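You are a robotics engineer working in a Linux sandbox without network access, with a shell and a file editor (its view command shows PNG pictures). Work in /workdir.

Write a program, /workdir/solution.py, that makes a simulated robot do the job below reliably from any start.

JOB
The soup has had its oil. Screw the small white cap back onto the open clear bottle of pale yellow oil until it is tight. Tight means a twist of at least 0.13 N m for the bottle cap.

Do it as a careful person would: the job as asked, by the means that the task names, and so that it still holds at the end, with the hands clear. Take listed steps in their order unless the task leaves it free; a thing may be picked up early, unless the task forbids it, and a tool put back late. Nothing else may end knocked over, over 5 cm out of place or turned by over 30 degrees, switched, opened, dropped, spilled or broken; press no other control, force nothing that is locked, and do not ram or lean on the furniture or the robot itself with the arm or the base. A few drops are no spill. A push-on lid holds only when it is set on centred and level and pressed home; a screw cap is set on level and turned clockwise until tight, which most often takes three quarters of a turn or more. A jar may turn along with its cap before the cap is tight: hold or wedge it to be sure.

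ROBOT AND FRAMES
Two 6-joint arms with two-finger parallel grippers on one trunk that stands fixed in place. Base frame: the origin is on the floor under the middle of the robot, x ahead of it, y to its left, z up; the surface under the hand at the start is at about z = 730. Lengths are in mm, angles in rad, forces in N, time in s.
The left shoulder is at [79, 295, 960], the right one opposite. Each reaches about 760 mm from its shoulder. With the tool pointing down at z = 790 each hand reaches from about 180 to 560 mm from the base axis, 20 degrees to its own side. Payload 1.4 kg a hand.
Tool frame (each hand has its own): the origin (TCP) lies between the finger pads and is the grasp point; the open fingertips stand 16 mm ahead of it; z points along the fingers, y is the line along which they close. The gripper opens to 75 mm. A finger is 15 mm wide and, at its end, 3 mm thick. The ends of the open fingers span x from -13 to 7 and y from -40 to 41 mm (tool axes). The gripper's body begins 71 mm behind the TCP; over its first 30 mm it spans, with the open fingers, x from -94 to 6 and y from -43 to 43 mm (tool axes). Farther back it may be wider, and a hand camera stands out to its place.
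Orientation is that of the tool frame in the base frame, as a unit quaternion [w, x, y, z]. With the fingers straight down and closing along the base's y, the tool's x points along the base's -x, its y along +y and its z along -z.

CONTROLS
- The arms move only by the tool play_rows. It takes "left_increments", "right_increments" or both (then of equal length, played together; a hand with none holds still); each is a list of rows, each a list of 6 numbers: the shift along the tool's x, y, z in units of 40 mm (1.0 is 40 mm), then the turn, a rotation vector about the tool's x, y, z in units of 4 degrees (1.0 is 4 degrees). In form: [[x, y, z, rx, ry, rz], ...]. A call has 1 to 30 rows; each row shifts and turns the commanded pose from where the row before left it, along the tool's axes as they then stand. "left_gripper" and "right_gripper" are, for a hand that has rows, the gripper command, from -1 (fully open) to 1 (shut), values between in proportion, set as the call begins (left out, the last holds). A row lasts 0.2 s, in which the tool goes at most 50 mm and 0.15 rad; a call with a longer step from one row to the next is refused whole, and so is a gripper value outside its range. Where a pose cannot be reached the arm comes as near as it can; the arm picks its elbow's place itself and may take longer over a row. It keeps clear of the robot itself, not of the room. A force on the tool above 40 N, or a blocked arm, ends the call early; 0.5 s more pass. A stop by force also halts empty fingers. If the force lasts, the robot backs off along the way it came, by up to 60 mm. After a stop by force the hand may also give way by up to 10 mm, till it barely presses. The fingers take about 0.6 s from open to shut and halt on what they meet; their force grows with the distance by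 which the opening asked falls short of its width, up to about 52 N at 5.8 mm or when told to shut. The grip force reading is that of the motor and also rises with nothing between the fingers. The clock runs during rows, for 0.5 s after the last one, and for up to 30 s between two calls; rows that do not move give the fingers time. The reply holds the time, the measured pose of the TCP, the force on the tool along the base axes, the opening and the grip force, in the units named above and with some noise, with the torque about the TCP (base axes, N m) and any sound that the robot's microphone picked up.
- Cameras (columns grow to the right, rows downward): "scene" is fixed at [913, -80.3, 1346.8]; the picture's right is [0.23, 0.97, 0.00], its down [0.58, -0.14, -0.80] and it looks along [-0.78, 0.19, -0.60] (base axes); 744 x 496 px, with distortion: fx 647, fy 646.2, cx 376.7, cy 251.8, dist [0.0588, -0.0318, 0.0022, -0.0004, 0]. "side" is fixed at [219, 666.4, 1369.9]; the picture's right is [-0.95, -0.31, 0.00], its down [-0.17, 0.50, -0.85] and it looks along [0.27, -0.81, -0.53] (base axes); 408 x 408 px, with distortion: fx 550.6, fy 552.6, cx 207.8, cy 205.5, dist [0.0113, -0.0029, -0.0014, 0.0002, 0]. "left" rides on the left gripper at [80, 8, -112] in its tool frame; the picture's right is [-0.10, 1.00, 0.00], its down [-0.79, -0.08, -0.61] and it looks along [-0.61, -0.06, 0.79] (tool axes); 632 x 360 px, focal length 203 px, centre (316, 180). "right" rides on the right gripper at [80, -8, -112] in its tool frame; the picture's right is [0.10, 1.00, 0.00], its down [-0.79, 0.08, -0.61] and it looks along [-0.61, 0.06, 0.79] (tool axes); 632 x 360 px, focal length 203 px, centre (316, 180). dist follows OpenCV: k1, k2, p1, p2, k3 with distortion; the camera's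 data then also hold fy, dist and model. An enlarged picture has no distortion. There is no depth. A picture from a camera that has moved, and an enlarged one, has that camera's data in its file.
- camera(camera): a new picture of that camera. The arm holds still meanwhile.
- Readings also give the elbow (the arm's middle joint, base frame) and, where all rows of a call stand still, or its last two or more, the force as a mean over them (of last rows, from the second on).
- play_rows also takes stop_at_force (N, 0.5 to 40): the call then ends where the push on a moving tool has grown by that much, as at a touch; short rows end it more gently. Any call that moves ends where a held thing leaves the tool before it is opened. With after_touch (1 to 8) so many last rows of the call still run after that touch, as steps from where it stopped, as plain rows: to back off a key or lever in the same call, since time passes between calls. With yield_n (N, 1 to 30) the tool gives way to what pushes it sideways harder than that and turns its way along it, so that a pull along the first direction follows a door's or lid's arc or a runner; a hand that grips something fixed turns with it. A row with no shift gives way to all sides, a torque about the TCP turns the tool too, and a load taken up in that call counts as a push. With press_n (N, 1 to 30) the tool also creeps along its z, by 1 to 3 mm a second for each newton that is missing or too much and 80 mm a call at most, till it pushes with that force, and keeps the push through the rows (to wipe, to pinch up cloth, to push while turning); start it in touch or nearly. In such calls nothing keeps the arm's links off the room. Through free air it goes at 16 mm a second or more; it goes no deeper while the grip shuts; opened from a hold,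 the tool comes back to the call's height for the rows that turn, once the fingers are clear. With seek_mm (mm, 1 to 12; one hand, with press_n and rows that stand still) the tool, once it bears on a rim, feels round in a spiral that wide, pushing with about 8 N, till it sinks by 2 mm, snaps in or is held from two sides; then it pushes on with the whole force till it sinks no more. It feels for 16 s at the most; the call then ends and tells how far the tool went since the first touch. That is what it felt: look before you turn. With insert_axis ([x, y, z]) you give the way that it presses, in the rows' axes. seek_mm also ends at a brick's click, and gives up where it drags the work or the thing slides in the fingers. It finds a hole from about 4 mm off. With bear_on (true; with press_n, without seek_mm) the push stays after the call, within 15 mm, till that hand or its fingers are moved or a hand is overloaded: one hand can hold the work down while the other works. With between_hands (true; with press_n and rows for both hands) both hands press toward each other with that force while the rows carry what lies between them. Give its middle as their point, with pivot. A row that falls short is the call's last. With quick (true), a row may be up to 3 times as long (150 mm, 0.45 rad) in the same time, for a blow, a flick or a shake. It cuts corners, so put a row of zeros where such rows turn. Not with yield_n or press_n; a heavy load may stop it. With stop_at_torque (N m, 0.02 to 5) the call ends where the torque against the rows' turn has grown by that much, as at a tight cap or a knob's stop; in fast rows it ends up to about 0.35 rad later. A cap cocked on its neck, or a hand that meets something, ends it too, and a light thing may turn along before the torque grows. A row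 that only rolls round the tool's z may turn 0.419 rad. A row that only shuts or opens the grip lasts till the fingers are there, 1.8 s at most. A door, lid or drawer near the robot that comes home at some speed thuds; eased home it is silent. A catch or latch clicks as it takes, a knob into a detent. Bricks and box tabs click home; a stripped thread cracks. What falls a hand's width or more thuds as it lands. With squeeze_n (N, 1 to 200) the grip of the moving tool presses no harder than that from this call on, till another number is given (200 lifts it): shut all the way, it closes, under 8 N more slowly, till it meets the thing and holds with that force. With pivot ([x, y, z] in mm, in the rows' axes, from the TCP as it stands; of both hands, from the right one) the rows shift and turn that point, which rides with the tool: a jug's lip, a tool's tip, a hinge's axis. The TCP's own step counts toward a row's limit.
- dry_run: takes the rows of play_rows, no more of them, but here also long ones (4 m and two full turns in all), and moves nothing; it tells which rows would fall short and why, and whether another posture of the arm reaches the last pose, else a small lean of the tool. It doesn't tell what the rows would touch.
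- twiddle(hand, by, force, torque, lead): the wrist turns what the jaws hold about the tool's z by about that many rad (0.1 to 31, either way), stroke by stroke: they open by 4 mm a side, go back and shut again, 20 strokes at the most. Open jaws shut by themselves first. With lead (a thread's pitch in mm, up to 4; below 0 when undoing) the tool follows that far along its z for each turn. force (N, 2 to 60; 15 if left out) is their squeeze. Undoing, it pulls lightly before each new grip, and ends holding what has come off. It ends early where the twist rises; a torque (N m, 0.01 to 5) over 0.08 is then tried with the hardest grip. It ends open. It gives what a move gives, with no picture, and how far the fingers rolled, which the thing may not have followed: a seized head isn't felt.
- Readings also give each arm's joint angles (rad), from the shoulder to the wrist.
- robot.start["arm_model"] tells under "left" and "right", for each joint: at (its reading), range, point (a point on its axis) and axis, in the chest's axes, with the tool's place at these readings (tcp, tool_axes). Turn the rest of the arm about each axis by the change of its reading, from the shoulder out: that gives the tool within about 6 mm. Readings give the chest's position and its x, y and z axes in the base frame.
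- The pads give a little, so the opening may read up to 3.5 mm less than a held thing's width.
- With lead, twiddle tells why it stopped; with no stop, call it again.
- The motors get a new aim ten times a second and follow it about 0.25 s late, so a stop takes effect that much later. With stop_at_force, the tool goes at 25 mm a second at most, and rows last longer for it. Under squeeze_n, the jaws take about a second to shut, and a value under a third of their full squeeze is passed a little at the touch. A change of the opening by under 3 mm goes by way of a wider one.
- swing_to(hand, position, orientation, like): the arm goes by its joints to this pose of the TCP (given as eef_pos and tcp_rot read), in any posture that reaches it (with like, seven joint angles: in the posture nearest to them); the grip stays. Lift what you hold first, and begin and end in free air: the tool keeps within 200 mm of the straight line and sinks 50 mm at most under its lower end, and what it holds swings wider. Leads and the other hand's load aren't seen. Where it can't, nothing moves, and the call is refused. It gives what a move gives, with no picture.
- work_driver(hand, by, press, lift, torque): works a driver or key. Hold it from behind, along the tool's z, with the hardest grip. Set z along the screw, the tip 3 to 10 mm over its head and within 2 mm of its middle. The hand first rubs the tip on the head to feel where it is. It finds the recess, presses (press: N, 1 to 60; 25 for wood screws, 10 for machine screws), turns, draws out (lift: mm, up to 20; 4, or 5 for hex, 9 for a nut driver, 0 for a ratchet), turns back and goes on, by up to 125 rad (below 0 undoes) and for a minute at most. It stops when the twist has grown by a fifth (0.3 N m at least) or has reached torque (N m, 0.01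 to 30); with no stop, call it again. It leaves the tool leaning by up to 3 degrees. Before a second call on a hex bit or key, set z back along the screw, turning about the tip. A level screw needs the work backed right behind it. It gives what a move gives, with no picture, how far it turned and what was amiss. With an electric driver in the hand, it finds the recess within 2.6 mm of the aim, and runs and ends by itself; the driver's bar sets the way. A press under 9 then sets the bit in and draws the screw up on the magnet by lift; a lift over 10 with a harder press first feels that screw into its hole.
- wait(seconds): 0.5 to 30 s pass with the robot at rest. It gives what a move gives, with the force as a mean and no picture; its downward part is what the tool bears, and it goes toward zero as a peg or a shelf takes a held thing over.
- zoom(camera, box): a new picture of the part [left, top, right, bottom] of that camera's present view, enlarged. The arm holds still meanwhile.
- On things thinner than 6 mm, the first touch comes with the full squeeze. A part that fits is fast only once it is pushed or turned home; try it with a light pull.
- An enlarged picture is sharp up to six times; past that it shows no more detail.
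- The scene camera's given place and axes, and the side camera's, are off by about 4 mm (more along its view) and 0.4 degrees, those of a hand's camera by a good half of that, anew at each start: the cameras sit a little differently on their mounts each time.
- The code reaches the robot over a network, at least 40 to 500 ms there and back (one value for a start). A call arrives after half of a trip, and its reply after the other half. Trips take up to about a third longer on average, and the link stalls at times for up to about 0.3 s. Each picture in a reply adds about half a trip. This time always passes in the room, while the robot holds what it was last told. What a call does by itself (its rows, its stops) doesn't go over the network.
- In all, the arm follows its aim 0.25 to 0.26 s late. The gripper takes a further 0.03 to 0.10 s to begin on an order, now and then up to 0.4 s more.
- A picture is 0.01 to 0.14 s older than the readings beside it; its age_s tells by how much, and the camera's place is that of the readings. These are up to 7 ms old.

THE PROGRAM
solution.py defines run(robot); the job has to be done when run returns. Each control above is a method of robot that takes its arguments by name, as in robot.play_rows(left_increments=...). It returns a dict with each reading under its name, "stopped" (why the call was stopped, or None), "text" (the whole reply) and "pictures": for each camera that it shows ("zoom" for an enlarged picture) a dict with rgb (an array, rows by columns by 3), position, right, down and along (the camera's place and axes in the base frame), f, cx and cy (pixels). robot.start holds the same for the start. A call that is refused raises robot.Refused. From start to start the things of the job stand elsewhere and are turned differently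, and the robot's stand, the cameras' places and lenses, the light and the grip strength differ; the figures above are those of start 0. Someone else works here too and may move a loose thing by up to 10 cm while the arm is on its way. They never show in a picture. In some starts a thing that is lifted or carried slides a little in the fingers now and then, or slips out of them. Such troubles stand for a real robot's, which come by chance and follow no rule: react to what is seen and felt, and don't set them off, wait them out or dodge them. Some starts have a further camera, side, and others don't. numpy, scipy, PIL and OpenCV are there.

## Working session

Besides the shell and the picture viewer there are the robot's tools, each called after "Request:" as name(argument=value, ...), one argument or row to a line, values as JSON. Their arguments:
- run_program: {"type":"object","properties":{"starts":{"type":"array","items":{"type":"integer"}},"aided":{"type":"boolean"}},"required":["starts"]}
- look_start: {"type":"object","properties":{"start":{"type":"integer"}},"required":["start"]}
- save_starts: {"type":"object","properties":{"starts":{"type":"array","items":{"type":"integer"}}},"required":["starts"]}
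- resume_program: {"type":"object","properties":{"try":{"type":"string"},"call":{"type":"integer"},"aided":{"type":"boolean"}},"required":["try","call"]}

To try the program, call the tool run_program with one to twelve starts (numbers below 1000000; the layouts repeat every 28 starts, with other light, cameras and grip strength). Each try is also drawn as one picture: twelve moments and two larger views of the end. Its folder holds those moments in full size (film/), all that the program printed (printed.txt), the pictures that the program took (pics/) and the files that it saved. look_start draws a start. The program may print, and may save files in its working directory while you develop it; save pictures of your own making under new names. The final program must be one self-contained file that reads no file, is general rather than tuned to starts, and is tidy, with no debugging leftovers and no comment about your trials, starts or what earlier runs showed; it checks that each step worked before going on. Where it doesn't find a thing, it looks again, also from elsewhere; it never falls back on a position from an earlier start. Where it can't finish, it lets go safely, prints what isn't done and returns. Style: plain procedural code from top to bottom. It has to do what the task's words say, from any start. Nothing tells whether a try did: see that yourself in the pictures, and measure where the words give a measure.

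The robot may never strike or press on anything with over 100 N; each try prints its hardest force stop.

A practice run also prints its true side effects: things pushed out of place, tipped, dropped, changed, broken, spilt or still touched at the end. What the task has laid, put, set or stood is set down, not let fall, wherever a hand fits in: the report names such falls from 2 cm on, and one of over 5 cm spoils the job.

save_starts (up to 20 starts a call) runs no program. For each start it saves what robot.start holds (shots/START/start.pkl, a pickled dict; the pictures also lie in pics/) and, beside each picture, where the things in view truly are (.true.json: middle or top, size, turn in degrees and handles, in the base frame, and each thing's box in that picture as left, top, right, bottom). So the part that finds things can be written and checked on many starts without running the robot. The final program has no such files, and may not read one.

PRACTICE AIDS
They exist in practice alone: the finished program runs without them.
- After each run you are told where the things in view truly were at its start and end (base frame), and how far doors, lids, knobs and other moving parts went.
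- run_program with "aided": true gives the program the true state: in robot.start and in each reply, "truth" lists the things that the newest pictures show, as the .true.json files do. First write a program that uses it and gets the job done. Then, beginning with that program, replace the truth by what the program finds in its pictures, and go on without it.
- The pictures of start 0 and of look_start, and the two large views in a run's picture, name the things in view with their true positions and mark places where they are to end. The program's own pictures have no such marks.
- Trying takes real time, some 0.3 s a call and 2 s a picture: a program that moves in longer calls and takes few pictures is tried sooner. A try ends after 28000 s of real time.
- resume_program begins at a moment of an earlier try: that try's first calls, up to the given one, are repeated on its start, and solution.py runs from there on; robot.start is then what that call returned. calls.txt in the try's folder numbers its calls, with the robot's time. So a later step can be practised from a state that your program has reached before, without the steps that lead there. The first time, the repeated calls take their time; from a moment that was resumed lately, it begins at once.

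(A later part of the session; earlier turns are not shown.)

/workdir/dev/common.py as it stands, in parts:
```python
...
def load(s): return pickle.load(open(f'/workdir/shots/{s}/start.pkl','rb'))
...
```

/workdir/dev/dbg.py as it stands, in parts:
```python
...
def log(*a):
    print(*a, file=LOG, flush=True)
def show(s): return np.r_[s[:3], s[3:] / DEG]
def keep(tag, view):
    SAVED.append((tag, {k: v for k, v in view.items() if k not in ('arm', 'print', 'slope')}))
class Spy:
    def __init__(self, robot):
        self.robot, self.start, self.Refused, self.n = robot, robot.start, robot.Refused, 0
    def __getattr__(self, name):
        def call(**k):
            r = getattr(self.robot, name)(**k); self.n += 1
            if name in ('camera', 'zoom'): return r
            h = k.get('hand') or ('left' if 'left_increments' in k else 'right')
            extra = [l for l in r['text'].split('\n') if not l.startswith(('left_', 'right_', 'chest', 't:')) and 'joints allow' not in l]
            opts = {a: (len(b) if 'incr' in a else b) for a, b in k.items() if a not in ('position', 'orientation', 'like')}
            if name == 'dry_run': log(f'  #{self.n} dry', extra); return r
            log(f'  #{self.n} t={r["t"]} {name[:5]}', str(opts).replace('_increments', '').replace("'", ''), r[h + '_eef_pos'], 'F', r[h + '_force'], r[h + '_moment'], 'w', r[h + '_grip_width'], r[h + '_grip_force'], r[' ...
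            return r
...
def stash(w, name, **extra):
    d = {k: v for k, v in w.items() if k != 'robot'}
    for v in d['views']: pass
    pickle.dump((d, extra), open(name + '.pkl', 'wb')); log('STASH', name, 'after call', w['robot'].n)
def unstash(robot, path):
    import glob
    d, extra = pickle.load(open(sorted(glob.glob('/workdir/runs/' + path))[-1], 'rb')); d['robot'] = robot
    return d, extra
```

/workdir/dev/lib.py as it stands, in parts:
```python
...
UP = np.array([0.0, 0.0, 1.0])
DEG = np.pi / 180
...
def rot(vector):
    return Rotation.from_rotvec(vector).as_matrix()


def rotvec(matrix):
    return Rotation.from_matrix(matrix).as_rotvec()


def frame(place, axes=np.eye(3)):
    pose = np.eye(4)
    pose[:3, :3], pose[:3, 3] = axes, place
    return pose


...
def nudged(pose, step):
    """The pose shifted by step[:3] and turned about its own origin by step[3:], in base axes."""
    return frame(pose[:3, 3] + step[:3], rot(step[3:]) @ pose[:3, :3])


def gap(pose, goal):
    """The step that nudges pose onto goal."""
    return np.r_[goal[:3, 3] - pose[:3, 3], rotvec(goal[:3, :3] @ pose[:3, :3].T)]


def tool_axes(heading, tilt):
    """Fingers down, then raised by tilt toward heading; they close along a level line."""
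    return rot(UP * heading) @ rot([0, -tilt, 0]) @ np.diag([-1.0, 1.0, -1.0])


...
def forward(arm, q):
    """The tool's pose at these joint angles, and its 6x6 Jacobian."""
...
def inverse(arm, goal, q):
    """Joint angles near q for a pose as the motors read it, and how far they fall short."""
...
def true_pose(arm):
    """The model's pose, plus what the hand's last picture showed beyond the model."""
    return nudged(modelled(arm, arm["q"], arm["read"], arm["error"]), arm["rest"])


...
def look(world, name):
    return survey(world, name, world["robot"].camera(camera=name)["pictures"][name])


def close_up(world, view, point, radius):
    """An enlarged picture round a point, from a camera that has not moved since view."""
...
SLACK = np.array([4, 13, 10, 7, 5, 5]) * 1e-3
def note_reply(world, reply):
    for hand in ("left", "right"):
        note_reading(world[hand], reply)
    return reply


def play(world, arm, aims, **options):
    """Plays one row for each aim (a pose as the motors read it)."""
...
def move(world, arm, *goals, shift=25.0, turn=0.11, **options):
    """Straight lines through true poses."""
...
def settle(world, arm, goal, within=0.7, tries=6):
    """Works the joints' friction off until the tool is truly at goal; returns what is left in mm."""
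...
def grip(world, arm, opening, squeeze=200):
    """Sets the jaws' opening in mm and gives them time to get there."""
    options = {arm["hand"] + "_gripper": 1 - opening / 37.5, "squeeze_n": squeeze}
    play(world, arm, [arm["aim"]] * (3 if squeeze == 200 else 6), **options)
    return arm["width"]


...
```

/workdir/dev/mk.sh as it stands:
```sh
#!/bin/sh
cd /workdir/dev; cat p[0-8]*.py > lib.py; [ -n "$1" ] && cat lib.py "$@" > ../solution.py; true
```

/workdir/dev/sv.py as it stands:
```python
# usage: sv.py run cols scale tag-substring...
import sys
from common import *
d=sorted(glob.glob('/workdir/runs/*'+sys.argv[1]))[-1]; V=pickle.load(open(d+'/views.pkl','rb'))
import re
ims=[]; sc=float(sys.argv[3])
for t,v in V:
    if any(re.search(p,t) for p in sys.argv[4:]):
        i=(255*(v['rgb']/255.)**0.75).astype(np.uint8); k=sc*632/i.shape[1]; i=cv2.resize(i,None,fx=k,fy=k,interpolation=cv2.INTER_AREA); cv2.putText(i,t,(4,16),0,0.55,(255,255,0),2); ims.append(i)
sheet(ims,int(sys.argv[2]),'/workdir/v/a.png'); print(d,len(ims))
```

View /workdir/v/a.png

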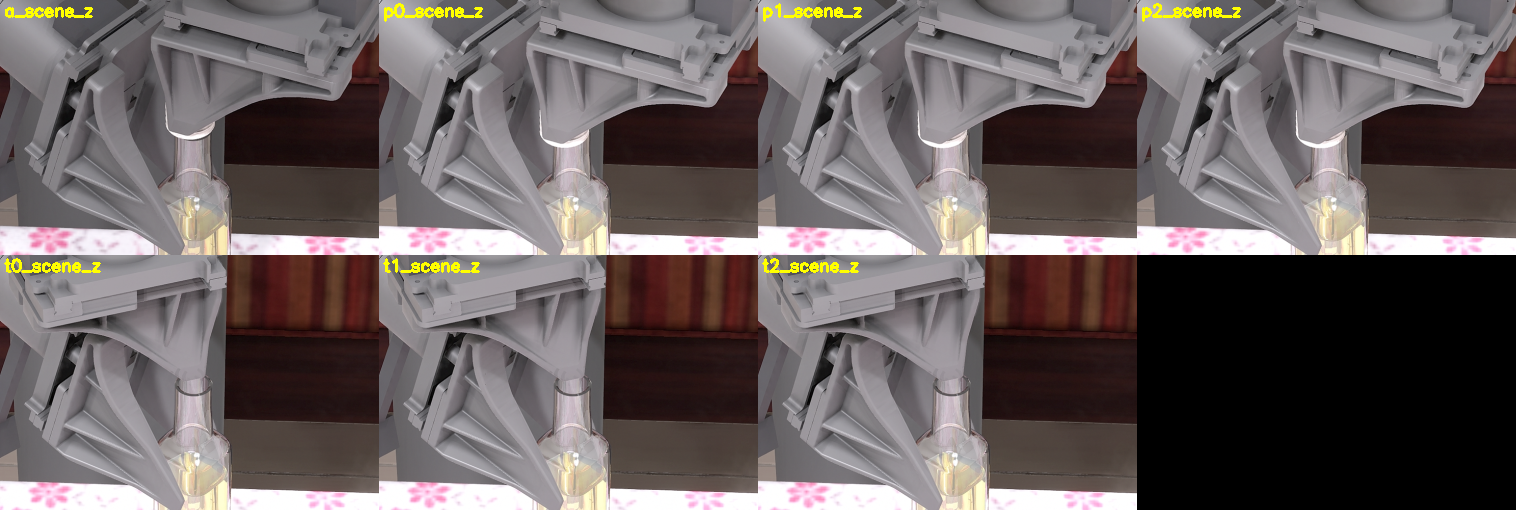

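```bash
cd /workdir/dev; cat > e4.py <<'E'


def job(robot):
    w, x = unstash(robot, '009_start27/w.pkl'); L, R = w['left'], w['right']; M, inhand = x['M'], x['inhand']
    move(w, L, nudged(true_pose(L), np.r_[0, 0, 30, 0, 0, 0]))
    rng = np.random.default_rng(0); out = []
    q0 = inverse(L, L['aim'], L['q'])[0]
    seq = [k * 3e-3 for k in list(range(0, 10)) + list(range(10, -10, -1)) + list(range(-10, 6))]
    seq += [None] * 25
    for s in seq:
        c = q0 + (s * np.array([.5, 1, -1, 1, 1, 1]) if s is not None else rng.normal(size=6) * SLACK * 1.3)
        r = play(w, L, [forward(L, c)[0]])
        out.append((c, L['q'], inverse(L, L['read'], L['q'])[0], r['left_force']))
        if s is None and len(out) % 5 == 0:
            r = note_reply(w, robot.wait(seconds=1.0)); out.append((c, L['q'], inverse(L, L['read'], L['q'])[0], r['left_force']))
    pickle.dump((q0, out), open('out.pkl', 'wb'))
E
./mk.sh dbg.py e4.py
```

```text
(no output)
```

Request:
resume_program(
  try="009_start27",
  call=123,
)

```text
start 27: the program ran to its end; ended at 216 s after 78 calls; force stops 0; side effects: almond oil is still touched; almond oil/cap is still touched; picture: runs/011_start27/film.png
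truly, at the start (base frame, mm): almond oil bottle middle [404.0, 75.0, 802.0], turned -129.0 degrees; green pepper piece middle [489.0, -152.0, 824.0], turned 90.0 degrees; cabbage piece middle [505.0, -124.0, 825.0], turned 90.0 degrees; salt shaker middle [410.0, 370.0, 774.0], turned 100.0 degrees; tomato piece middle [484.0, -195.0, 821.0], turned 90.0 degrees; onion piece middle [521.0, -105.0, 823.0], turned 90.0 degrees; marrow piece middle [500.0, -173.0, 823.0], turned 90.0 degrees; cabbage piece middle [518.0, -150.0, 825.0], turned 90.0 degrees; onion piece middle [528.0, -130.0, 823.0], turned 90.0 degrees; bottle cap middle [452.0, -306.0, 867.0], turned 87.0 degrees; marrow piece middle [498.0, -231.0, 824.0], turned 90.0 degrees; marrow piece middle [536.0, -160.0, 825.0], turned 90.0 degrees; marrow piece middle [558.0, -92.0, 825.0], turned 90.0 degrees; tomato piece middle [528.0, -193.0, 820.0], turned 90.0 degrees; pumpkin piece middle [556.0, -112.0, 822.0], turned 90.0 degrees; tomato piece middle [551.0, -140.0, 822.0], turned 90.0 degrees
truly, at the end (base frame, mm): almond oil bottle middle [407.0, 74.0, 802.0], turned -127.0 degrees; bottle cap middle [410.0, 70.0, 940.0], turned 149.0 degrees; onion piece middle [521.0, -105.0, 823.0], turned 90.0 degrees; cabbage piece middle [505.0, -124.0, 825.0], turned 90.0 degrees; marrow piece middle [558.0, -92.0, 825.0], turned 90.0 degrees; onion piece middle [528.0, -130.0, 823.0], turned 90.0 degrees; pumpkin piece middle [556.0, -112.0, 822.0], turned 90.0 degrees; green pepper piece middle [489.0, -152.0, 824.0], turned 90.0 degrees; cabbage piece middle [518.0, -150.0, 825.0], turned 90.0 degrees; tomato piece middle [551.0, -140.0, 822.0], turned 90.0 degrees; marrow piece middle [500.0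, -173.0, 823.0], turned 90.0 degrees; marrow piece middle [536.0, -160.0, 825.0], turned 90.0 degrees; marrow piece middle [598.0, -121.0, 824.0], turned 90.0 degrees; tomato piece middle [484.0, -195.0, 821.0], turned 90.0 degrees; glass serving bowl middle [543.0, -172.0, 786.0], turned 90.0 degrees; marrow piece middle [593.0, -140.0, 823.0], turned 90.0 degrees
```

```bash
cd /workdir/dev; python3 - <<'E'
import pickle,numpy as np
np.set_printoptions(precision=0,suppress=True,linewidth=200,formatter={'float':'{:4.0f}'.format})
q0,o=pickle.load(open('../runs/011_start27/out.pkl','rb'))
p=o[0][1]
for c,q,qi,f in o:
    print('lead',(c-q)*1e3,'dq',(q-p)*1e3,'F',np.array(f)); p=q
E
```

```text
lead [  -1   -3  -21   11   -3   -3] dq [   0    0    0    0    0    0] F [  -0   -1   -3]
lead [   1   -0  -17    8   -0   -0] dq [   0    0   -7    6    0    0] F [  -1    1   -1]
lead [   0    3  -18   10    1    1] dq [   2    0   -2    1    2    2] F [  -1    1   -1]
lead [   2    6  -21   13    4    4] dq [   0    0    0    0    0    0] F [  -2    1   -1]
lead [   3    7   -5   -2    4    7] dq [   0    2  -19   18    3    0] F [  -6    4   -3]
lead [   5   10   -8    1    8   10] dq [   0    0    0    0   -1    0] F [  -2    2   -0]
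lead [   3   13   -9    4    8    5] dq [   3    0   -2    0    3    8] F [   0    2    1]
lead [   1   15  -14    5    2    4] dq [   4    1    2    2    9    4] F [  -3    4   -1]
lead [   2   18  -15    8    5    7] dq [   0    0   -2    0    0    0] F [  -4    2   -2]
lead [   2   12  -13    6    6    5] dq [   2    9   -5    5    2    5] F [  -8    5   -3]
lead [   3   17  -16    9    9    6] dq [   0   -2    0    0    0    2] F [   1    0    0]
lead [   2   14  -13    6    6    3] dq [   0    0    0    0    0    0] F [  -1    1   -0]
lead [   0   11  -10    3    3   -0] dq [   0    0    0    0    0    0] F [  -2    2    0]
lead [   1    8   -7    2    2   -1] dq [  -2    0    0   -2   -2   -2] F [   2    0    1]
lead [  -3    5   -2   -1   -1    1] dq [   2    0   -2    0    0   -5] F [   0    1   -2]
lead [  -2    2    1   -4   -4   -2] dq [  -2    0    0    0    0    0] F [   1    0    0]
lead [  -2   -1    0   -4   -5   -5] dq [  -2    0    4   -3   -2    0] F [   2   -2    1]
lead [  -1   -4    3   -7   -6   -1] dq [  -2    0    0    0   -2   -7] F [   2   -1    1]
lead [  -3   -7    6  -10   -9   -4] dq [   0    0    0    0    0    0] F [   2   -1    1]
lead [  -3   -7   -1    0   -7    2] dq [  -1   -3   10  -13   -5   -9] F [   5   -3    1]
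lead [  -5  -10    2   -3  -10   -1] dq [   0    0    0    0    0    0] F [   4   -3    1]
lead [  -6   -9    1   -3  -10   -4] dq [   0   -4    4   -3   -3    0] F [   5   -3    1]
lead [  -6  -12    4   -6  -13   -5] dq [  -2    0    0    0    0   -2] F [   5   -2    2]
lead [  -7  -14    7   -5  -12   -0] dq [   0   -1    0   -4   -4   -8] F [   7   -4    1]
lead [  -5  -11    5   -7  -12   -3] dq [  -4   -6    5   -1   -3    0] F [   3   -2    1]
lead [  -6  -11    5   -8  -11   -7] dq [   0   -3    3   -2   -4    1] F [   4   -4    0]
lead [  -5  -12    6   -9  -11   -7] dq [  -3   -2    2   -2   -3   -3] F [   5   -3    2]
lead [  -4  -10    5   -7  -10   -1] dq [  -2   -5    4   -5   -4   -9] F [   0   -1    0]
lead [  -4  -10    1   -3  -10   -4] dq [  -2   -3    7   -7   -3    0] F [   5   -3    0]
lead [  -5  -13    4   -6  -13   -7] dq [   0    0    0    0    0    0] F [   4   -2   -0]
lead [  -4  -12    4   -5   -7   -1] dq [  -3   -4    3   -4   -9   -9] F [   8   -4    3]
lead [  -4   -9    1   -2   -6    2] dq [   2    0    0    0    2    0] F [   4   -2    1]
lead [  -3   -6   -4    2   -3    5] dq [   0    0    2   -1    0    0] F [   3   -1    1]
lead [  -1   -3   -3   -3   -0    1] dq [   0    0   -4    8    0    7] F [   2   -1    1]
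lead [   0   -0   -6   -2    3    4] dq [   0    0    0    2    0    0] F [   1   -0   -1]
lead [   2    3   -9    3    6    7] dq [   0    0    0   -2    0    0] F [   2   -1    0]
lead [   0    6   -9   -1    2    4] dq [   3    0   -3    7    7    6] F [  -6    3   -3]
lead [   2    9  -12    2    5    7] dq [   0    0    0    0    0    0] F [  -3    3   -1]
lead [   1   12  -13    3    3    2] dq [   2    0   -2    2    5    8] F [  -4    3   -1]
lead [   3   13  -13    4    4    5] dq [   0    2   -3    2    2    0] F [  -5    3   -2]
lead [   4   16  -14    7    7    8] dq [   0    0   -2    0    0    0] F [  -3    2   -1]
lead [   3   10   -6   -2    5    9] dq [   3    9  -11   12    5    2] F [  -4    2   -1]
lead [   4   12   -9    1    5    3] dq [   0    1    0    0    3    9] F [  -2    2   -1]
lead [   4   15  -11    6    9    6] dq [   2    0   -1   -2   -1    0] F [  -1    0    1]
lead [   0   16  -14    5    2    6] dq [   5    2    0    4   10    3] F [  -3    4   -2]
lead [   2   19  -17    8    7    9] dq [   0    0    0    0   -2    0] F [  -2    1   -1]
lead [   0    2    2   -2   -5   -3] dq [  -5    0    5   -4   -7   -1] F [   5   -4    2]
lead [   1   13   -9   -4   -5   -3] dq [   5    7   -7  -10    0   -2] F [  -2    1   -1]
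lead [  -8   -5   -9   -1   -5   -4] dq [ -10   -2   -7    2    0   -2] F [  -1    0   -3]
lead [   2   12    3    3   -2    1] dq [   5    4    3   15   -3    0] F [   0    0    2]
lead [   2   12    3    3   -0    1] dq [   0    0    0    0   -2    0] F [  -0    1    1]
lead [   4   -2   -5   -6   -1    2] dq [   0   -2    0  -12    2   -2] F [   1   -0   -0]
lead [  -4   -7    2    2    0    1] dq [  -2    0    0    5    3    2] F [   4   -3    0]
lead [  -1   -5    1    7   -4    3] dq [  -1    0   13    4   -5    5] F [   4   -3    2]
lead [   2   10   -6   -4    2    0] dq [   7    0    1   -5   11    6] F [  -1    1   -1]
lead [   2   10   -6   -4    2    0] dq [   0    0    0    0    0    0] F [  -2    2    0]
lead [   4    7   -4   -7   -3   -1] dq [   1   12   -1   -6   -4   -7] F [  -6    4   -3]
lead [  -5   -7   -3    9   -9   -3] dq [  -7   -2    0    2   -2   -7] F [   5   -4   -0]
lead [  -1  -13    7   -6   -1   -0] dq [   0  -20    7    4    2    0] F [   5   -3    2]
lead [   4   17   -9   -4   -3    1] dq [   6   12    1  -18    0    5] F [  -4    2   -2]
lead [   4   17   -9   -4   -3    1] dq [   0    0    0    0    0    0] F [  -4    2   -1]
lead [   1  -14    1    2   -4    3] dq [   0   -2    6    2   -3    0] F [   0   -1    0]
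lead [  -0   15   -7    2   -3   -2] dq [  -4   16  -13    7    0   -9] F [  -8    3   -2]
lead [  -5   -9   -2    5   -5    5] dq [  -2    0    0   14    0   12] F [   0   -2   -1]
lead [  -0    7  -12   -4    2    1] dq [   0    0   -3   -9    0   -1] F [  -4    3   -2]
lead [  -0    7  -12   -4    2    1] dq [   0    0    0    0    0    0] F [  -3    2   -1]
lead [  -2  -15  -10   -5    2    1] dq [   4  -14  -14   -5    1    0] F [   1    0   -2]
lead [   2   -7   -0    3   -3    1] dq [  -5  -16   19   -7   -3   -2] F [  -2    0   -1]
lead [  -3   13  -12    5    1    5] dq [  -6    4   -7   10    0   -7] F [  -5    1   -2]
lead [   5   -4   -4    9    5    6] dq [   7   -2   18    2    2    5] F [   4   -1    1]
lead [   5   -4   -4    9    5    6] dq [   0    0    0    0    0    0] F [   3   -1   -0]
lead [   3   13   -9   -4    1   -1] dq [   2   10  -13   -7   -2   -5] F [  -4    2    1]
lead [  -5    3   -5   -4   -5    5] dq [  -3    0  -12    4    0    0] F [  -4    2   -2]
lead [  -1   12    2   -0    4    2] dq [   5    9    0   15    7    9] F [  -2    1    1]
lead [  -6    9    5   -5   -1   -1] dq [  -9    2    2   -1   -2   -2] F [  -1   -0    1]
lead [  -6    9    5   -5   -1   -1] dq [   0    0    0    0    0    0] F [   0    0    1]
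lead [   1  -12  -13   -1   -5    1] dq [   7   -6  -11   -9   -3    3] F [   6   -2    1]
```

```bash
cd /workdir/dev; cat > e3.py <<'E'


def job(robot):
    w, x = unstash(robot, '009_start27/w.pkl'); L, R = w['left'], w['right']; M, inhand = x['M'], x['inhand']
    def shot(tag, pt, rad, c='scene'):
        v = look(w, c) if c in ('left', 'right') else [x for x in w['views'] if x['name'] == c][0]
        z = close_up(w, v, np.array(pt, float), rad); keep(tag + '_' + c + '_z', z); return z
    def cap(): return (true_pose(L) @ inhand)[:3, 3] - M
    def state(tag): log(tag, 'cap', cap(), 'aim-read', show(gap(L['read'], L['aim'])), 'R', R['read'][:3, 3])
    A = tool_axes(70 * DEG, 0)
    G = frame(M + [0, 0, 16], A) @ frame(-inhand[:3, 3])
    move(w, L, G, shift=8); state('above'); shot('a', M, 30)
    play(w, L, [L['aim']] * 3, press_n=8, seek_mm=5); state('sought'); shot('s', M, 30); shot('s', M, 30, 'left')
    play(w, L, [L['aim']] * 2); state('still'); shot('s2', M, 30)
    stash(w, 'w', M=M, inhand=inhand)
E
./mk.sh dbg.py e3.py; cat > last.sh <<'E'
#!/bin/sh
cd /workdir/dev; d=$(ls -d ../runs/* | tail -1); echo $d; cat $d/log.txt; [ -n "$1" ] && python3 sv.py $(basename $d) "$@"; true
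E
chmod +x last.sh
```

```text
(no output)
```

Request:
resume_program(
  try="009_start27",
  call=123,
)

```text
start 27: the program ran to its end; ended at 160 s after 8 calls; force stops 0; side effects: almond oil is still touched; almond oil/cap is still touched; picture: runs/012_start27/film.png
truly, at the start (base frame, mm): almond oil bottle middle [404.0, 75.0, 802.0], turned -129.0 degrees; green pepper piece middle [489.0, -152.0, 824.0], turned 90.0 degrees; cabbage piece middle [505.0, -124.0, 825.0], turned 90.0 degrees; salt shaker middle [410.0, 370.0, 774.0], turned 100.0 degrees; tomato piece middle [484.0, -195.0, 821.0], turned 90.0 degrees; onion piece middle [521.0, -105.0, 823.0], turned 90.0 degrees; marrow piece middle [500.0, -173.0, 823.0], turned 90.0 degrees; cabbage piece middle [518.0, -150.0, 825.0], turned 90.0 degrees; onion piece middle [528.0, -130.0, 823.0], turned 90.0 degrees; bottle cap middle [452.0, -306.0, 867.0], turned 87.0 degrees; marrow piece middle [498.0, -231.0, 824.0], turned 90.0 degrees; marrow piece middle [536.0, -160.0, 825.0], turned 90.0 degrees; marrow piece middle [558.0, -92.0, 825.0], turned 90.0 degrees; tomato piece middle [528.0, -193.0, 820.0], turned 90.0 degrees; pumpkin piece middle [556.0, -112.0, 822.0], turned 90.0 degrees; tomato piece middle [551.0, -140.0, 822.0], turned 90.0 degrees
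truly, at the end (base frame, mm): almond oil bottle middle [407.0, 74.0, 802.0], turned -127.0 degrees; bottle cap middle [407.0, 74.0, 873.0], turned 148.0 degrees; onion piece middle [521.0, -105.0, 823.0], turned 90.0 degrees; cabbage piece middle [505.0, -124.0, 825.0], turned 90.0 degrees; marrow piece middle [558.0, -92.0, 825.0], turned 90.0 degrees; onion piece middle [528.0, -130.0, 823.0], turned 90.0 degrees; pumpkin piece middle [556.0, -112.0, 822.0], turned 90.0 degrees; green pepper piece middle [489.0, -152.0, 824.0], turned 90.0 degrees; cabbage piece middle [518.0, -150.0, 825.0], turned 90.0 degrees; tomato piece middle [551.0, -140.0, 822.0], turned 90.0 degrees; marrow piece middle [500.0, -173.0, 823.0], turned 90.0 degrees; marrow piece middle [536.0, -160.0, 825.0], turned 90.0 degrees; marrow piece middle [598.0, -121.0, 824.0], turned 90.0 degrees; tomato piece middle [484.0, -195.0, 821.0], turned 90.0 degrees; glass serving bowl middle [543.0, -172.0, 786.0], turned 90.0 degrees; marrow piece middle [593.0, -140.0, 823.0], turned 90.0 degrees
```

```bash
/workdir/dev/last.sh 4 0.6 _z
```

```text
../runs/012_start27
  #1 t=144.5 play_ {left: 3} [406.3, 65.2, 898.6] F [-4.2, 4.6, -0.2] [-0.06, -0.05, -0.03] w 24.9 18.1 
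above cap [-1.93  0.45 15.35] aim-read [ 0.02 -0.16 -5.4   0.19  0.73  0.03] R [403.2  72.2 811.3]
  #3 t=153.9 play_ {left: 3, press_n: 8, seek_mm: 5} [408.9, 68.0, 888.7] F [0.3, -0.6, 1.2] [0.03, 0.02, -0.01] w 24.9 17.8 stopped in row 3 (left hand): it sank and bears again, or is held from two sides; the commanded pose is now the measured one left hand out of reach, approached as far as the arm can: row 3 (row 3: the arm would meet the robot's body; short by 0.0 mm and 0.0 rad) the left tool went since the first touch: [1.5, 1.3, -10.2] stopped in row 3 (left hand): it sank and bears again, or is held from two sides; the commanded pose is now the measured one
sought cap [0.47 2.64 5.28] aim-read [0. 0. 0. 0. 0. 0.] R [403.   72.6 811.4]
  #7 t=159.5 play_ {left: 2} [408.9, 68.1, 888.6] F [0.1, -0.4, 1.0] [0.02, 0.05, 0.0] w 24.9 19.1 
still cap [-0.33  1.47  5.7 ] aim-read [ 0.  -0.1  0.1  0.   0.   0. ] R [403.   72.5 811.3]
STASH w after call 8
/workdir/runs/012_start27 4
```

View /workdir/v/a.png

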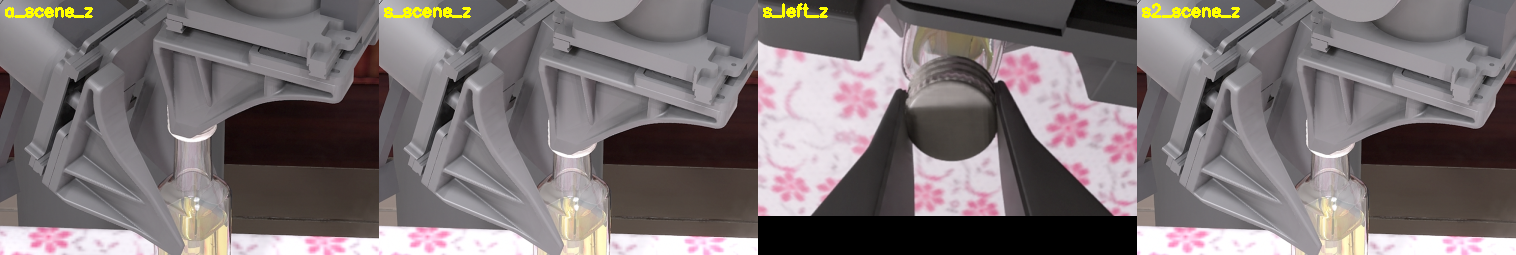

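```bash
cd /workdir/dev; cat > e5.py <<'E'


def job(robot):
    w, x = unstash(robot, '012_start27/w.pkl'); L, R = w['left'], w['right']; M, inhand = x['M'], x['inhand']
    import re
    log('L', L['read'], 'R', R['read'], 'Rtrue', true_pose(R), 'Ltrue', true_pose(L))
    base = L['read']
    for dh in range(40, -150, -20):
        start = base @ frame([0, 0, -40], rot(UP * -dh * DEG))
        aims = [base @ frame([0, 0, -40]), start] + [start @ frame([0, 0, 3 * k]) for k in range(1, 25)]
        rows = []; a = base
        for aim in aims:
            s = np.linalg.inv(a) @ aim; rows.append([*(s[:3, 3] / 40), *(rotvec(s[:3, :3]) / (4 * DEG))]); a = aim
        t = robot.robot.dry_run(left_increments=rows)['text']
        log(70 + dh, [l for l in t.split('\n') if not l.startswith(('left_', 'right_', 'chest', 't:'))][0][:230])
E
./mk.sh dbg.py e5.py
```

```text
(no output)
```

Request:
resume_program(
  try="012_start27",
  call=131,
)

```text
start 27: the program ran to its end; ended at 161 s after 10 calls; force stops 0; side effects: almond oil is still touched; almond oil/cap is still touched; picture: runs/013_start27/film.png
truly, at the start (base frame, mm): almond oil bottle middle [404.0, 75.0, 802.0], turned -129.0 degrees; green pepper piece middle [489.0, -152.0, 824.0], turned 90.0 degrees; cabbage piece middle [505.0, -124.0, 825.0], turned 90.0 degrees; salt shaker middle [410.0, 370.0, 774.0], turned 100.0 degrees; tomato piece middle [484.0, -195.0, 821.0], turned 90.0 degrees; onion piece middle [521.0, -105.0, 823.0], turned 90.0 degrees; marrow piece middle [500.0, -173.0, 823.0], turned 90.0 degrees; cabbage piece middle [518.0, -150.0, 825.0], turned 90.0 degrees; onion piece middle [528.0, -130.0, 823.0], turned 90.0 degrees; bottle cap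 middle [452.0, -306.0, 867.0], turned 87.0 degrees; marrow piece middle [498.0, -231.0, 824.0], turned 90.0 degrees; marrow piece middle [536.0, -160.0, 825.0], turned 90.0 degrees; marrow piece middle [558.0, -92.0, 825.0], turned 90.0 degrees; tomato piece middle [528.0, -193.0, 820.0], turned 90.0 degrees; pumpkin piece middle [556.0, -112.0, 822.0], turned 90.0 degrees; tomato piece middle [551.0, -140.0, 822.0], turned 90.0 degrees
truly, at the end (base frame, mm): almond oil bottle middle [407.0, 74.0, 802.0], turned -127.0 degrees; bottle cap middle [407.0, 74.0, 873.0], turned 148.0 degrees; onion piece middle [521.0, -105.0, 823.0], turned 90.0 degrees; cabbage piece middle [505.0, -124.0, 825.0], turned 90.0 degrees; marrow piece middle [558.0, -92.0, 825.0], turned 90.0 degrees; onion piece middle [528.0, -130.0, 823.0], turned 90.0 degrees; pumpkin piece middle [556.0, -112.0, 822.0], turned 90.0 degrees; green pepper piece middle [489.0, -152.0, 824.0], turned 90.0 degrees; cabbage piece middle [518.0, -150.0, 825.0], turned 90.0 degrees; tomato piece middle [551.0, -140.0, 822.0], turned 90.0 degrees; marrow piece middle [500.0, -173.0, 823.0], turned 90.0 degrees; marrow piece middle [536.0, -160.0, 825.0], turned 90.0 degrees; marrow piece middle [598.0, -121.0, 824.0], turned 90.0 degrees; tomato piece middle [484.0, -195.0, 821.0], turned 90.0 degrees; glass serving bowl middle [543.0, -172.0, 786.0], turned 90.0 degrees; marrow piece middle [593.0, -140.0, 823.0], turned 90.0 degrees
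```

```bash
/workdir/dev/last.sh; tail -3 /workdir/runs/012_start27/calls.txt | cut -c1-200
```

```text
../runs/013_start27
L [[ -0.32  -0.95   0.05 408.9 ]
 [ -0.94   0.32  -0.08  68.1 ]
 [  0.06  -0.07  -1.   888.6 ]
 [  0.     0.     0.     1.  ]] R [[ -0.15  -0.8    0.58 403.  ]
 [ -0.24   0.59   0.77  72.5 ]
 [ -0.96  -0.02  -0.28 811.3 ]
 [  0.     0.     0.     1.  ]] Rtrue [[ -0.18  -0.81   0.56 397.96]
 [ -0.24   0.59   0.77  66.88]
 [ -0.96   0.    -0.3  806.76]
 [  0.     0.     0.     1.  ]] Ltrue [[ -0.35  -0.94  -0.01 404.37]
 [ -0.93   0.35  -0.04  73.7 ]
 [  0.04  -0.01  -1.   884.77]
 [  0.     0.     0.     1.  ]]
110 left hand would fall short: row 2, 3, 4, 5, 6, 7, 8, 9, 10, 11, 12, 13, 14, 15, 16, 17, 18, 19, 20, 21, 22, 23, 24, 25, 26 (row 2: joint 6 at its end (1 is at the shoulder); short by 1.0 mm and 0.349 rad; no clear posture reaches 
90 left hand would fall short: row 26 (row 26: joint 6 at its end (1 is at the shoulder); short by 4.0 mm and 0.017 rad; no clear posture reaches the last pose from here; it does with the tool turned by [-0.175, -0.192, 0.0] rad abou
70 left hand would fall short: row 26 (row 26: the arm would meet the other arm; short by 3.0 mm and 0.0 rad; no clear posture reaches the last pose from here; it does with the tool turned by [-0.227, -0.122, 0.0] rad about the base 
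50 left hand would fall short: row 23, 24, 25, 26 (row 23: the arm would meet the other arm; short by 4.0 mm and 0.0 rad; no clear posture reaches the last pose from here; it does with the tool turned by [-0.157, -0.209, 0.0] rad abo
30 every row is in reach
10 every row is in reach
-10 every row is in reach
-30 every row is in reach
-50 every row is in reach
-70 every row is in reach
129 158.3 s zoom
130 159.5 s play_rows
131 159.7 s zoom
```

```bash
cd /workdir/dev; cat > e6.py <<'E'


def job(robot):
    w, x = unstash(robot, '012_start27/w.pkl'); L, R = w['left'], w['right']; M, inhand = x['M'], x['inhand']
    robot.quiet = True
    def shot(tag, pt, rad, c='scene'):
        v = look(w, c) if c in ('left', 'right') else [x for x in w['views'] if x['name'] == c][0]
        z = close_up(w, v, np.array(pt, float), rad); keep(tag + '_' + c + '_z', z); return z
    def cap(): return (true_pose(L) @ inhand)[:3, 3] - M
    def head(): a = true_pose(L)[:3, 0]; return np.arctan2(-a[1], -a[0]) / DEG
    def state(tag, r): log(tag, f'h={head():.1f}', 'cap', cap(), 'lead', show(gap(L['read'], L['aim'])).round(1), 'F', r['left_force'], r['left_moment'], 'R', R['read'][:3, 3], r['right_moment'][2], r['stopped'] or '', [l for l in r['text'].split('\n') if 'heard' in l] or '')
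    centre = (true_pose(L) @ inhand)[:3, 3]
    def pose(h, z): return frame([*centre[:2], z], tool_axes(h * DEG, 0)) @ frame(-inhand[:3, 3])
    for stroke in range(9):
        grip(w, L, 0, 35)
        z = M[2] + cap()[2]
        for h in (55, 40, 25, 10):
            r = move(w, L, pose(h, z - 6), turn=0.06, stop_at_torque=0.25); state(f's{stroke}', r)
            if r['stopped']: break
        shot(f's{stroke}', M, 30)
        if r['stopped']: break
        z = M[2] + cap()[2]
        move(w, L, pose(10, z + 1)); grip(w, L, 38)
        r = move(w, L, pose(70, z)); settle(w, L, pose(70, z), 1.5); state('back', r)
    stash(w, 'w', M=M, inhand=inhand)
E
sed -i "s/            if name in ('camera', 'zoom'): return r/            if name in ('camera', 'zoom') or self.quiet: return r/; s/robot.Refused, 0$/robot.Refused, 0; self.quiet = False/" dbg.py
./mk.sh dbg.py e6.py
```

```text
(no output)
```

Request:
resume_program(
  try="012_start27",
  call=131,
)

```text
start 27: the program ran to its end; ended at 342 s after 111 calls; force stops 0; side effects: almond oil is still touched; picture: runs/014_start27/film.png
truly, at the start (base frame, mm): almond oil bottle middle [404.0, 75.0, 802.0], turned -129.0 degrees; green pepper piece middle [489.0, -152.0, 824.0], turned 90.0 degrees; cabbage piece middle [505.0, -124.0, 825.0], turned 90.0 degrees; salt shaker middle [410.0, 370.0, 774.0], turned 100.0 degrees; tomato piece middle [484.0, -195.0, 821.0], turned 90.0 degrees; onion piece middle [521.0, -105.0, 823.0], turned 90.0 degrees; marrow piece middle [500.0, -173.0, 823.0], turned 90.0 degrees; cabbage piece middle [518.0, -150.0, 825.0], turned 90.0 degrees; onion piece middle [528.0, -130.0, 823.0], turned 90.0 degrees; bottle cap middle [452.0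, -306.0, 867.0], turned 87.0 degrees; marrow piece middle [498.0, -231.0, 824.0], turned 90.0 degrees; marrow piece middle [536.0, -160.0, 825.0], turned 90.0 degrees; marrow piece middle [558.0, -92.0, 825.0], turned 90.0 degrees; tomato piece middle [528.0, -193.0, 820.0], turned 90.0 degrees; pumpkin piece middle [556.0, -112.0, 822.0], turned 90.0 degrees; tomato piece middle [551.0, -140.0, 822.0], turned 90.0 degrees
truly, at the end (base frame, mm): almond oil bottle middle [407.0, 73.0, 802.0], turned -127.0 degrees; bottle cap middle [407.0, 73.0, 870.0], turned -118.0 degrees; onion piece middle [521.0, -105.0, 823.0], turned 90.0 degrees; cabbage piece middle [505.0, -124.0, 825.0], turned 90.0 degrees; marrow piece middle [558.0, -92.0, 825.0], turned 90.0 degrees; onion piece middle [528.0, -130.0, 823.0], turned 90.0 degrees; pumpkin piece middle [556.0, -112.0, 822.0], turned 90.0 degrees; green pepper piece middle [489.0, -152.0, 824.0], turned 90.0 degrees; cabbage piece middle [518.0, -150.0, 825.0], turned 90.0 degrees; tomato piece middle [551.0, -140.0, 822.0], turned 90.0 degrees; marrow piece middle [500.0, -173.0, 823.0], turned 90.0 degrees; marrow piece middle [536.0, -160.0, 825.0], turned 90.0 degrees; marrow piece middle [598.0, -121.0, 824.0], turned 90.0 degrees; tomato piece middle [484.0, -195.0, 821.0], turned 90.0 degrees; glass serving bowl middle [543.0, -172.0, 786.0], turned 90.0 degrees; marrow piece middle [593.0, -140.0, 823.0], turned 90.0 degrees
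```

```bash
/workdir/dev/last.sh 5 0.45 _z
```

```text
../runs/014_start27
s0 h=55.7 cap [-1.55  0.26  5.29] lead [ 0.8  0.4 -7.9  1.9 -0.2 -1. ] F [-5.0, 2.9, 1.8] [-0.22, 0.2, 0.07] R [403.   72.5 811.3] -0.01  
s0 h=40.9 cap [-1.7   0.16  4.82] lead [ 0.9  0.5 -7.4  1.7 -0.4 -1.2] F [-3.7, 3.7, 2.5] [-0.16, 0.18, 0.06] R [403.   72.5 811.3] -0.06  
s0 h=25.4 cap [-1.67  0.22  5.02] lead [ 0.9  0.6 -7.5  1.4 -0.4 -0.8] F [-0.3, -0.8, 2.0] [-0.01, 0.25, 0.09] R [403.   72.5 811.3] -0.03  
s0 h=10.4 cap [-2.04  0.14  4.86] lead [ 1.3  0.8 -7.4  1.2 -0.1 -0.8] F [-4.3, 2.8, 0.8] [-0.07, 0.23, 0.06] R [402.9  72.6 811.3] 0.01  
back h=70.1 cap [-0.55  1.14  5.2 ] lead [ 2.  -2.4  8.6 -0.9 -0.9 -0.3] F [7.9, -4.2, 0.7] [-0.02, 0.11, -0.05] R [402.9  72.6 811.3] 0.05  
s1 h=55.5 cap [-0.14  2.3   3.76] lead [ 0.2 -0.8 -6.6  0.2  0.6 -0.7] F [-4.4, 2.8, 1.8] [0.08, 0.01, 0.02] R [403.1  72.5 811.3] -0.01  
s1 h=40.2 cap [-0.93  1.01  3.76] lead [-0.1 -0.6 -6.6  0.4  0.3 -0.6] F [-8.0, 4.5, 0.7] [0.01, -0.01, -0.03] R [403.1  72.5 811.3] -0.01  
s1 h=25.5 cap [-0.79  0.58  3.62] lead [ 0.1  0.4 -6.8  0.8  0.5 -0.9] F [-6.2, 2.6, 1.7] [0.07, 0.09, 0.09] R [403.1  72.5 811.3] -0.03  
s1 h=10.4 cap [-0.42  0.7   3.32] lead [-0.3  0.3 -6.4  0.8  0.4 -0.8] F [-4.7, 3.0, 1.1] [0.1, -0.03, 0.09] R [403.1  72.5 811.3] 0.02  
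back h=70.2 cap [-0.5   2.53  2.34] lead [-1.2 -0.5  5.7 -0.5 -0.2 -0. ] F [-1.2, -0.1, -0.6] [0.04, -0.04, -0.07] R [403.1  72.5 811.3] 0.03  
s2 h=55.9 cap [-1.42  1.64  1.63] lead [ 0.2 -1.8 -7.   0.1  0.7 -1.3] F [-4.7, 2.1, 1.8] [0.03, 0.02, 0.07] R [402.8  72.7 811.3] -0.04  
s2 h=42.8 cap [-1.38  1.12  1.98] lead [ 0.2 -1.1 -7.6  0.6  0.4 -3.2] F [-1.2, 0.4, 2.2] [0.07, 0.03, 0.06] R [402.9  72.7 811.3] -0.02  
s2 h=27.9 cap [-0.99  1.    1.45] lead [ 0.2 -0.1 -7.3  0.9  0.3 -3.3] F [-0.6, 1.1, 2.6] [0.11, -0.02, 0.06] R [402.9  72.7 811.3] 0.01  
s2 h=12.5 cap [-1.02  1.04  1.66] lead [ 0.2 -0.1 -7.5  0.9  0.1 -2.9] F [-5.6, 3.0, 0.4] [0.08, -0.03, 0.09] R [402.9  72.7 811.3] 0.03  
back h=70.5 cap [0.27 1.32 2.69] lead [-0.2 -1.1 -1.5  0.2  0.3 -2.8] F [3.4, -3.3, 0.5] [0.05, 0.05, -0.07] R [402.9  72.7 811.3] 0.04  
s3 h=57.6 cap [-0.85  1.87  2.01] lead [ 1.  -2.  -7.6  0.4  0.2 -3. ] F [-4.8, 2.2, 2.6] [0.08, 0.02, 0.02] R [403.   72.6 811.3] 0.01  
s3 h=49.4 cap [-1.49  1.26  2.14] lead [ 0.3 -1.1 -8.1  1.1  0.3 -9.8] F [-4.7, 1.9, 1.4] [0.09, 0.08, 0.07] R [403.   72.6 811.3] -0.04  
s3 h=34.2 cap [-0.89  1.03  2.  ] lead [-0.1 -0.3 -8.1  1.1 -0.  -9.6] F [1.4, 0.0, 1.4] [0.17, 0.01, 0.06] R [403.   72.6 811.3] -0.05  
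s3 h=19.2 cap [-0.67  1.19  2.2 ] lead [-0.4 -0.4 -8.1  1.1 -0.2 -9.6] F [0.7, -1.5, 1.8] [0.09, 0.03, 0.1] R [403.   72.6 811.3] -0.01  
back h=70.2 cap [-0.15  1.06  3.59] lead [-0.4 -1.8 -4.   0.4 -0.1 -9.5] F [1.2, -0.1, 0.3] [-0.05, -0.01, -0.06] R [403.   72.7 811.3] 0.01  
s4 h=64.5 cap [-0.1   1.82  3.56] lead [ 0.6 -0.8 -8.3  0.7  0.2 -9.6] F [-0.7, 0.1, 1.9] [0.08, 0.08, 0.07] R [403.2  72.4 811.3] -0.06  
s4 h=49.3 cap [-1.3   0.18  3.42] lead [-0.  -0.3 -8.2  0.8  0.  -9.7] F [1.8, -1.0, 2.3] [0.17, 0.01, 0.16] R [403.3  72.4 811.3] -0.07  
s4 h=35.2 cap [-0.41  0.52  3.52] lead [ -0.6   0.2  -8.4   1.1  -0.3 -10.6] F [-0.4, 0.7, 2.3] [0.11, 0.05, 0.21] R [403.4  72.3 811.3] -0.13  
s4 h=23.2 cap [ 1.18 -0.93  3.28] lead [ -2.3   1.6  -8.4   1.7  -0.1 -13.5] F [-4.0, 1.9, 0.8] [0.03, 0.14, 0.68] R [405.1  71.1 811.3] -0.51  
back h=70.1 cap [-6.4   3.91 -2.87] lead [-1.7  0.9 -0.4  0.7  0.3 -9.4] F [-0.4, 1.3, -1.3] [-0.08, -0.01, -0.09] R [404.1  71.7 811.4] -0.07  
s5 h=67.1 cap [ 1.23  1.43 -0.44] lead [  1.1  -1.1  -7.9   0.7  -0.5 -12.1] F [-8.9, 3.2, 0.5] [0.13, 0.06, 0.6] R [405.1  71.3 811.6] -0.43  
s5 h=56.6 cap [ 1.89 -1.89 -0.32] lead [ -2.9   2.3  -8.8   2.1  -0.4 -16.9] F [-4.2, 1.3, -0.8] [0.02, 0.24, 0.63] R [406.7  70.1 811.2] -0.5  
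s5 h=42.1 cap [ 2.74 -3.7  -0.08] lead [ -3.9   4.1  -9.    2.5  -0.7 -17.4] F [-5.6, 1.4, -0.1] [0.01, 0.26, 0.62] R [407.5  69.3 811.5] -0.52  
s5 h=27.4 cap [ 4.46 -2.73  0.13] lead [ -5.7   3.2  -9.3   2.6  -0.2 -17.7] F [1.3, -0.8, 1.1] [0.11, 0.37, 0.66] R [407.2  69.5 811.5] -0.55  
back h=70.6 cap [-0.17  1.94  0.65] lead [ -1.8  -2.   -4.3   0.5  -0.  -13.3] F [7.9, -2.8, 0.2] [0.05, 0.05, -0.02] R [405.6  70.7 811.3] -0.07  
s6 h=69.8 cap [1.97 1.1  0.64] lead [ -2.4  -0.3  -8.4   1.    0.3 -14.9] F [-6.7, 2.8, 0.0] [0.07, -0.05, 0.28] R [404.9  71.2 811.3] -0.24  
s6 h=56.3 cap [ 4.48 -0.69  0.46] lead [ -5.8   0.6  -8.5   1.8   0.  -16.7] F [-7.2, 2.7, -0.4] [0.03, 0.18, 0.57] R [406.6  70.  811.5] -0.46  
s6 h=42.1 cap [7.43 0.1  0.63] lead [ -8.6   0.3  -8.9   2.1   0.1 -17.4] F [-3.9, 2.6, -0.3] [0.07, 0.22, 0.56] R [407.1  69.5 811.5] -0.46  
s6 h=25.2 cap [10.05  0.91  1.14] lead [-11.2  -0.3  -9.4   2.    1.4 -15.6] F [-1.0, 1.2, 0.8] [-0.01, 0.11, 0.27] R [405.8  70.5 811.4] -0.22  
back h=70.1 cap [-1.51  0.8   1.57] lead [ -2.5  -1.7  -4.7   1.3   2.3 -16.2] F [4.2, -2.1, -0.3] [0.03, 0.02, -0.06] R [404.7  71.2 811.3] -0.04  
s7 h=72.7 cap [-0.06  1.74  1.04] lead [  0.3  -0.   -9.    1.9   1.5 -17.8] F [-4.2, 3.2, 1.4] [0.08, 0.3, 0.24] R [404.   72.2 811.4] -0.17  
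s7 h=65.9 cap [ 2.05 -1.37  1.59] lead [ -3.5   0.5  -9.9   2.9   1.4 -26.2] F [-3.8, -0.4, 0.5] [0.03, 0.37, 0.62] R [406.3  70.2 811.4] -0.46  
s7 h=60.8 cap [ 2.34 -1.47  1.73] lead [ -3.5   1.5 -10.9   4.2   1.2 -36.1] F [-3.5, 0.9, 0.6] [-0.05, 0.32, 0.54] R [406.7  69.9 811.5] -0.42  
s7 h=43.9 cap [5.45 0.15 1.81] lead [ -6.9  -0.1 -10.9   4.3   1.5 -34.2] F [-2.9, 2.1, 0.9] [-0.07, 0.37, 0.53] R [407.3  69.4 811.6] -0.47  
back h=80.6 cap [ -5.57   4.11 -16.14] lead [ -7.2   3.2  12.3   1.5   4.3 -33.1] F [3.0, -0.8, -0.7] [0.05, -0.01, 0.0] R [405.1  71.1 811.3] -0.06  
s8 h=86.2 cap [ -1.35   3.63 -15.93] lead [  0.8  -3.2  -9.8   2.1   0.  -31.3] F [3.7, -0.3, 2.4] [0.13, 0.03, -0.2] R [403.2  72.1 811.3] 0.16  
s8 h=86.4 cap [ -0.99   4.41 -15.99] lead [ -0.7  -5.5 -10.5   2.9  -0.7 -46.8] F [2.0, -0.1, 3.5] [0.13, -0.08, -0.27] R [403.2  72.1 811.3] 0.16  
s8 h=86.6 cap [ -0.71   4.88 -16.09] lead [ -1.4  -6.3 -11.    3.7  -1.3 -61.9] F [2.5, 0.6, 3.5] [0.13, -0.03, -0.21] R [403.2  72.1 811.4] 0.18  
s8 h=86.6 cap [ -0.74   5.34 -16.1 ] lead [ -1.8  -6.9 -11.7   4.5  -2.1 -76.8] F [2.4, -0.5, 3.1] [0.16, -0.02, -0.26] R [403.1  72.2 811.4] 0.14  
back h=73.4 cap [ -5.75   7.09 -19.68] lead [ 23.3 -27.3  13.4   5.4  -7.1 -33.1] F [0.4, -1.2, 2.2] [0.11, -0.05, -0.05] R [403.   72.3 811.4] 0.04  
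STASH w after call 111
/workdir/runs/014_start27 9
```

View /workdir/v/a.png

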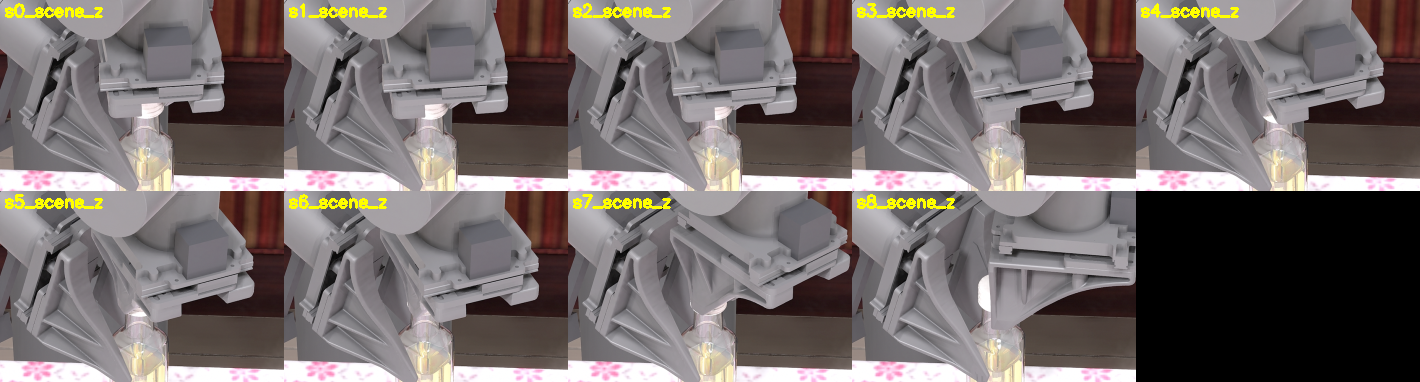

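```bash
cd /workdir/runs/014_start27; ls . film | head -40; cat printed.txt | head; cd /workdir/dev; cat > e7.py <<'E'


def job(robot):
    w, x = unstash(robot, '012_start27/w.pkl'); L, R = w['left'], w['right']; M, inhand = x['M'], x['inhand']
    r = robot.play_rows(left_increments=[[0, 0, 0, 0, 0, 1]] * 8, stop_at_torque=0.02)
    log({k: v for k, v in r.items() if k not in ('text', 'truth', 'pictures')}); log(r['text']); 
    r = robot.camera(camera='left'); log([t for t in r['truth']] if 'truth' in r else None)
    r = robot.play_rows(left_increments=[[0, 0, 0, 0, 0, 0]] * 8, press_n=4)
    r = robot.play_rows(left_increments=[[0, 0, 0, 0, 0, 0]] * 3)
    r = robot.play_rows(left_increments=[[0, 0, 0.05, 0, 0, 0]] * 10, stop_at_force=3)
    r = robot.play_rows(left_increments=[[0, 0, 0, 0, 0, 0]] * 3)
E
./mk.sh dbg.py e7.py
```

```text
.:
calls.txt
film
film.png
log.txt
pics
printed.txt
solution.py
views.pkl
w.pkl

film:
00_159s.png
01_169s.png
02_188s.png
03_199s.png
04_211s.png
05_225s.png
06_249s.png
07_265s.png
08_281s.png
09_297s.png
10_330s.png
11_342s.png
```

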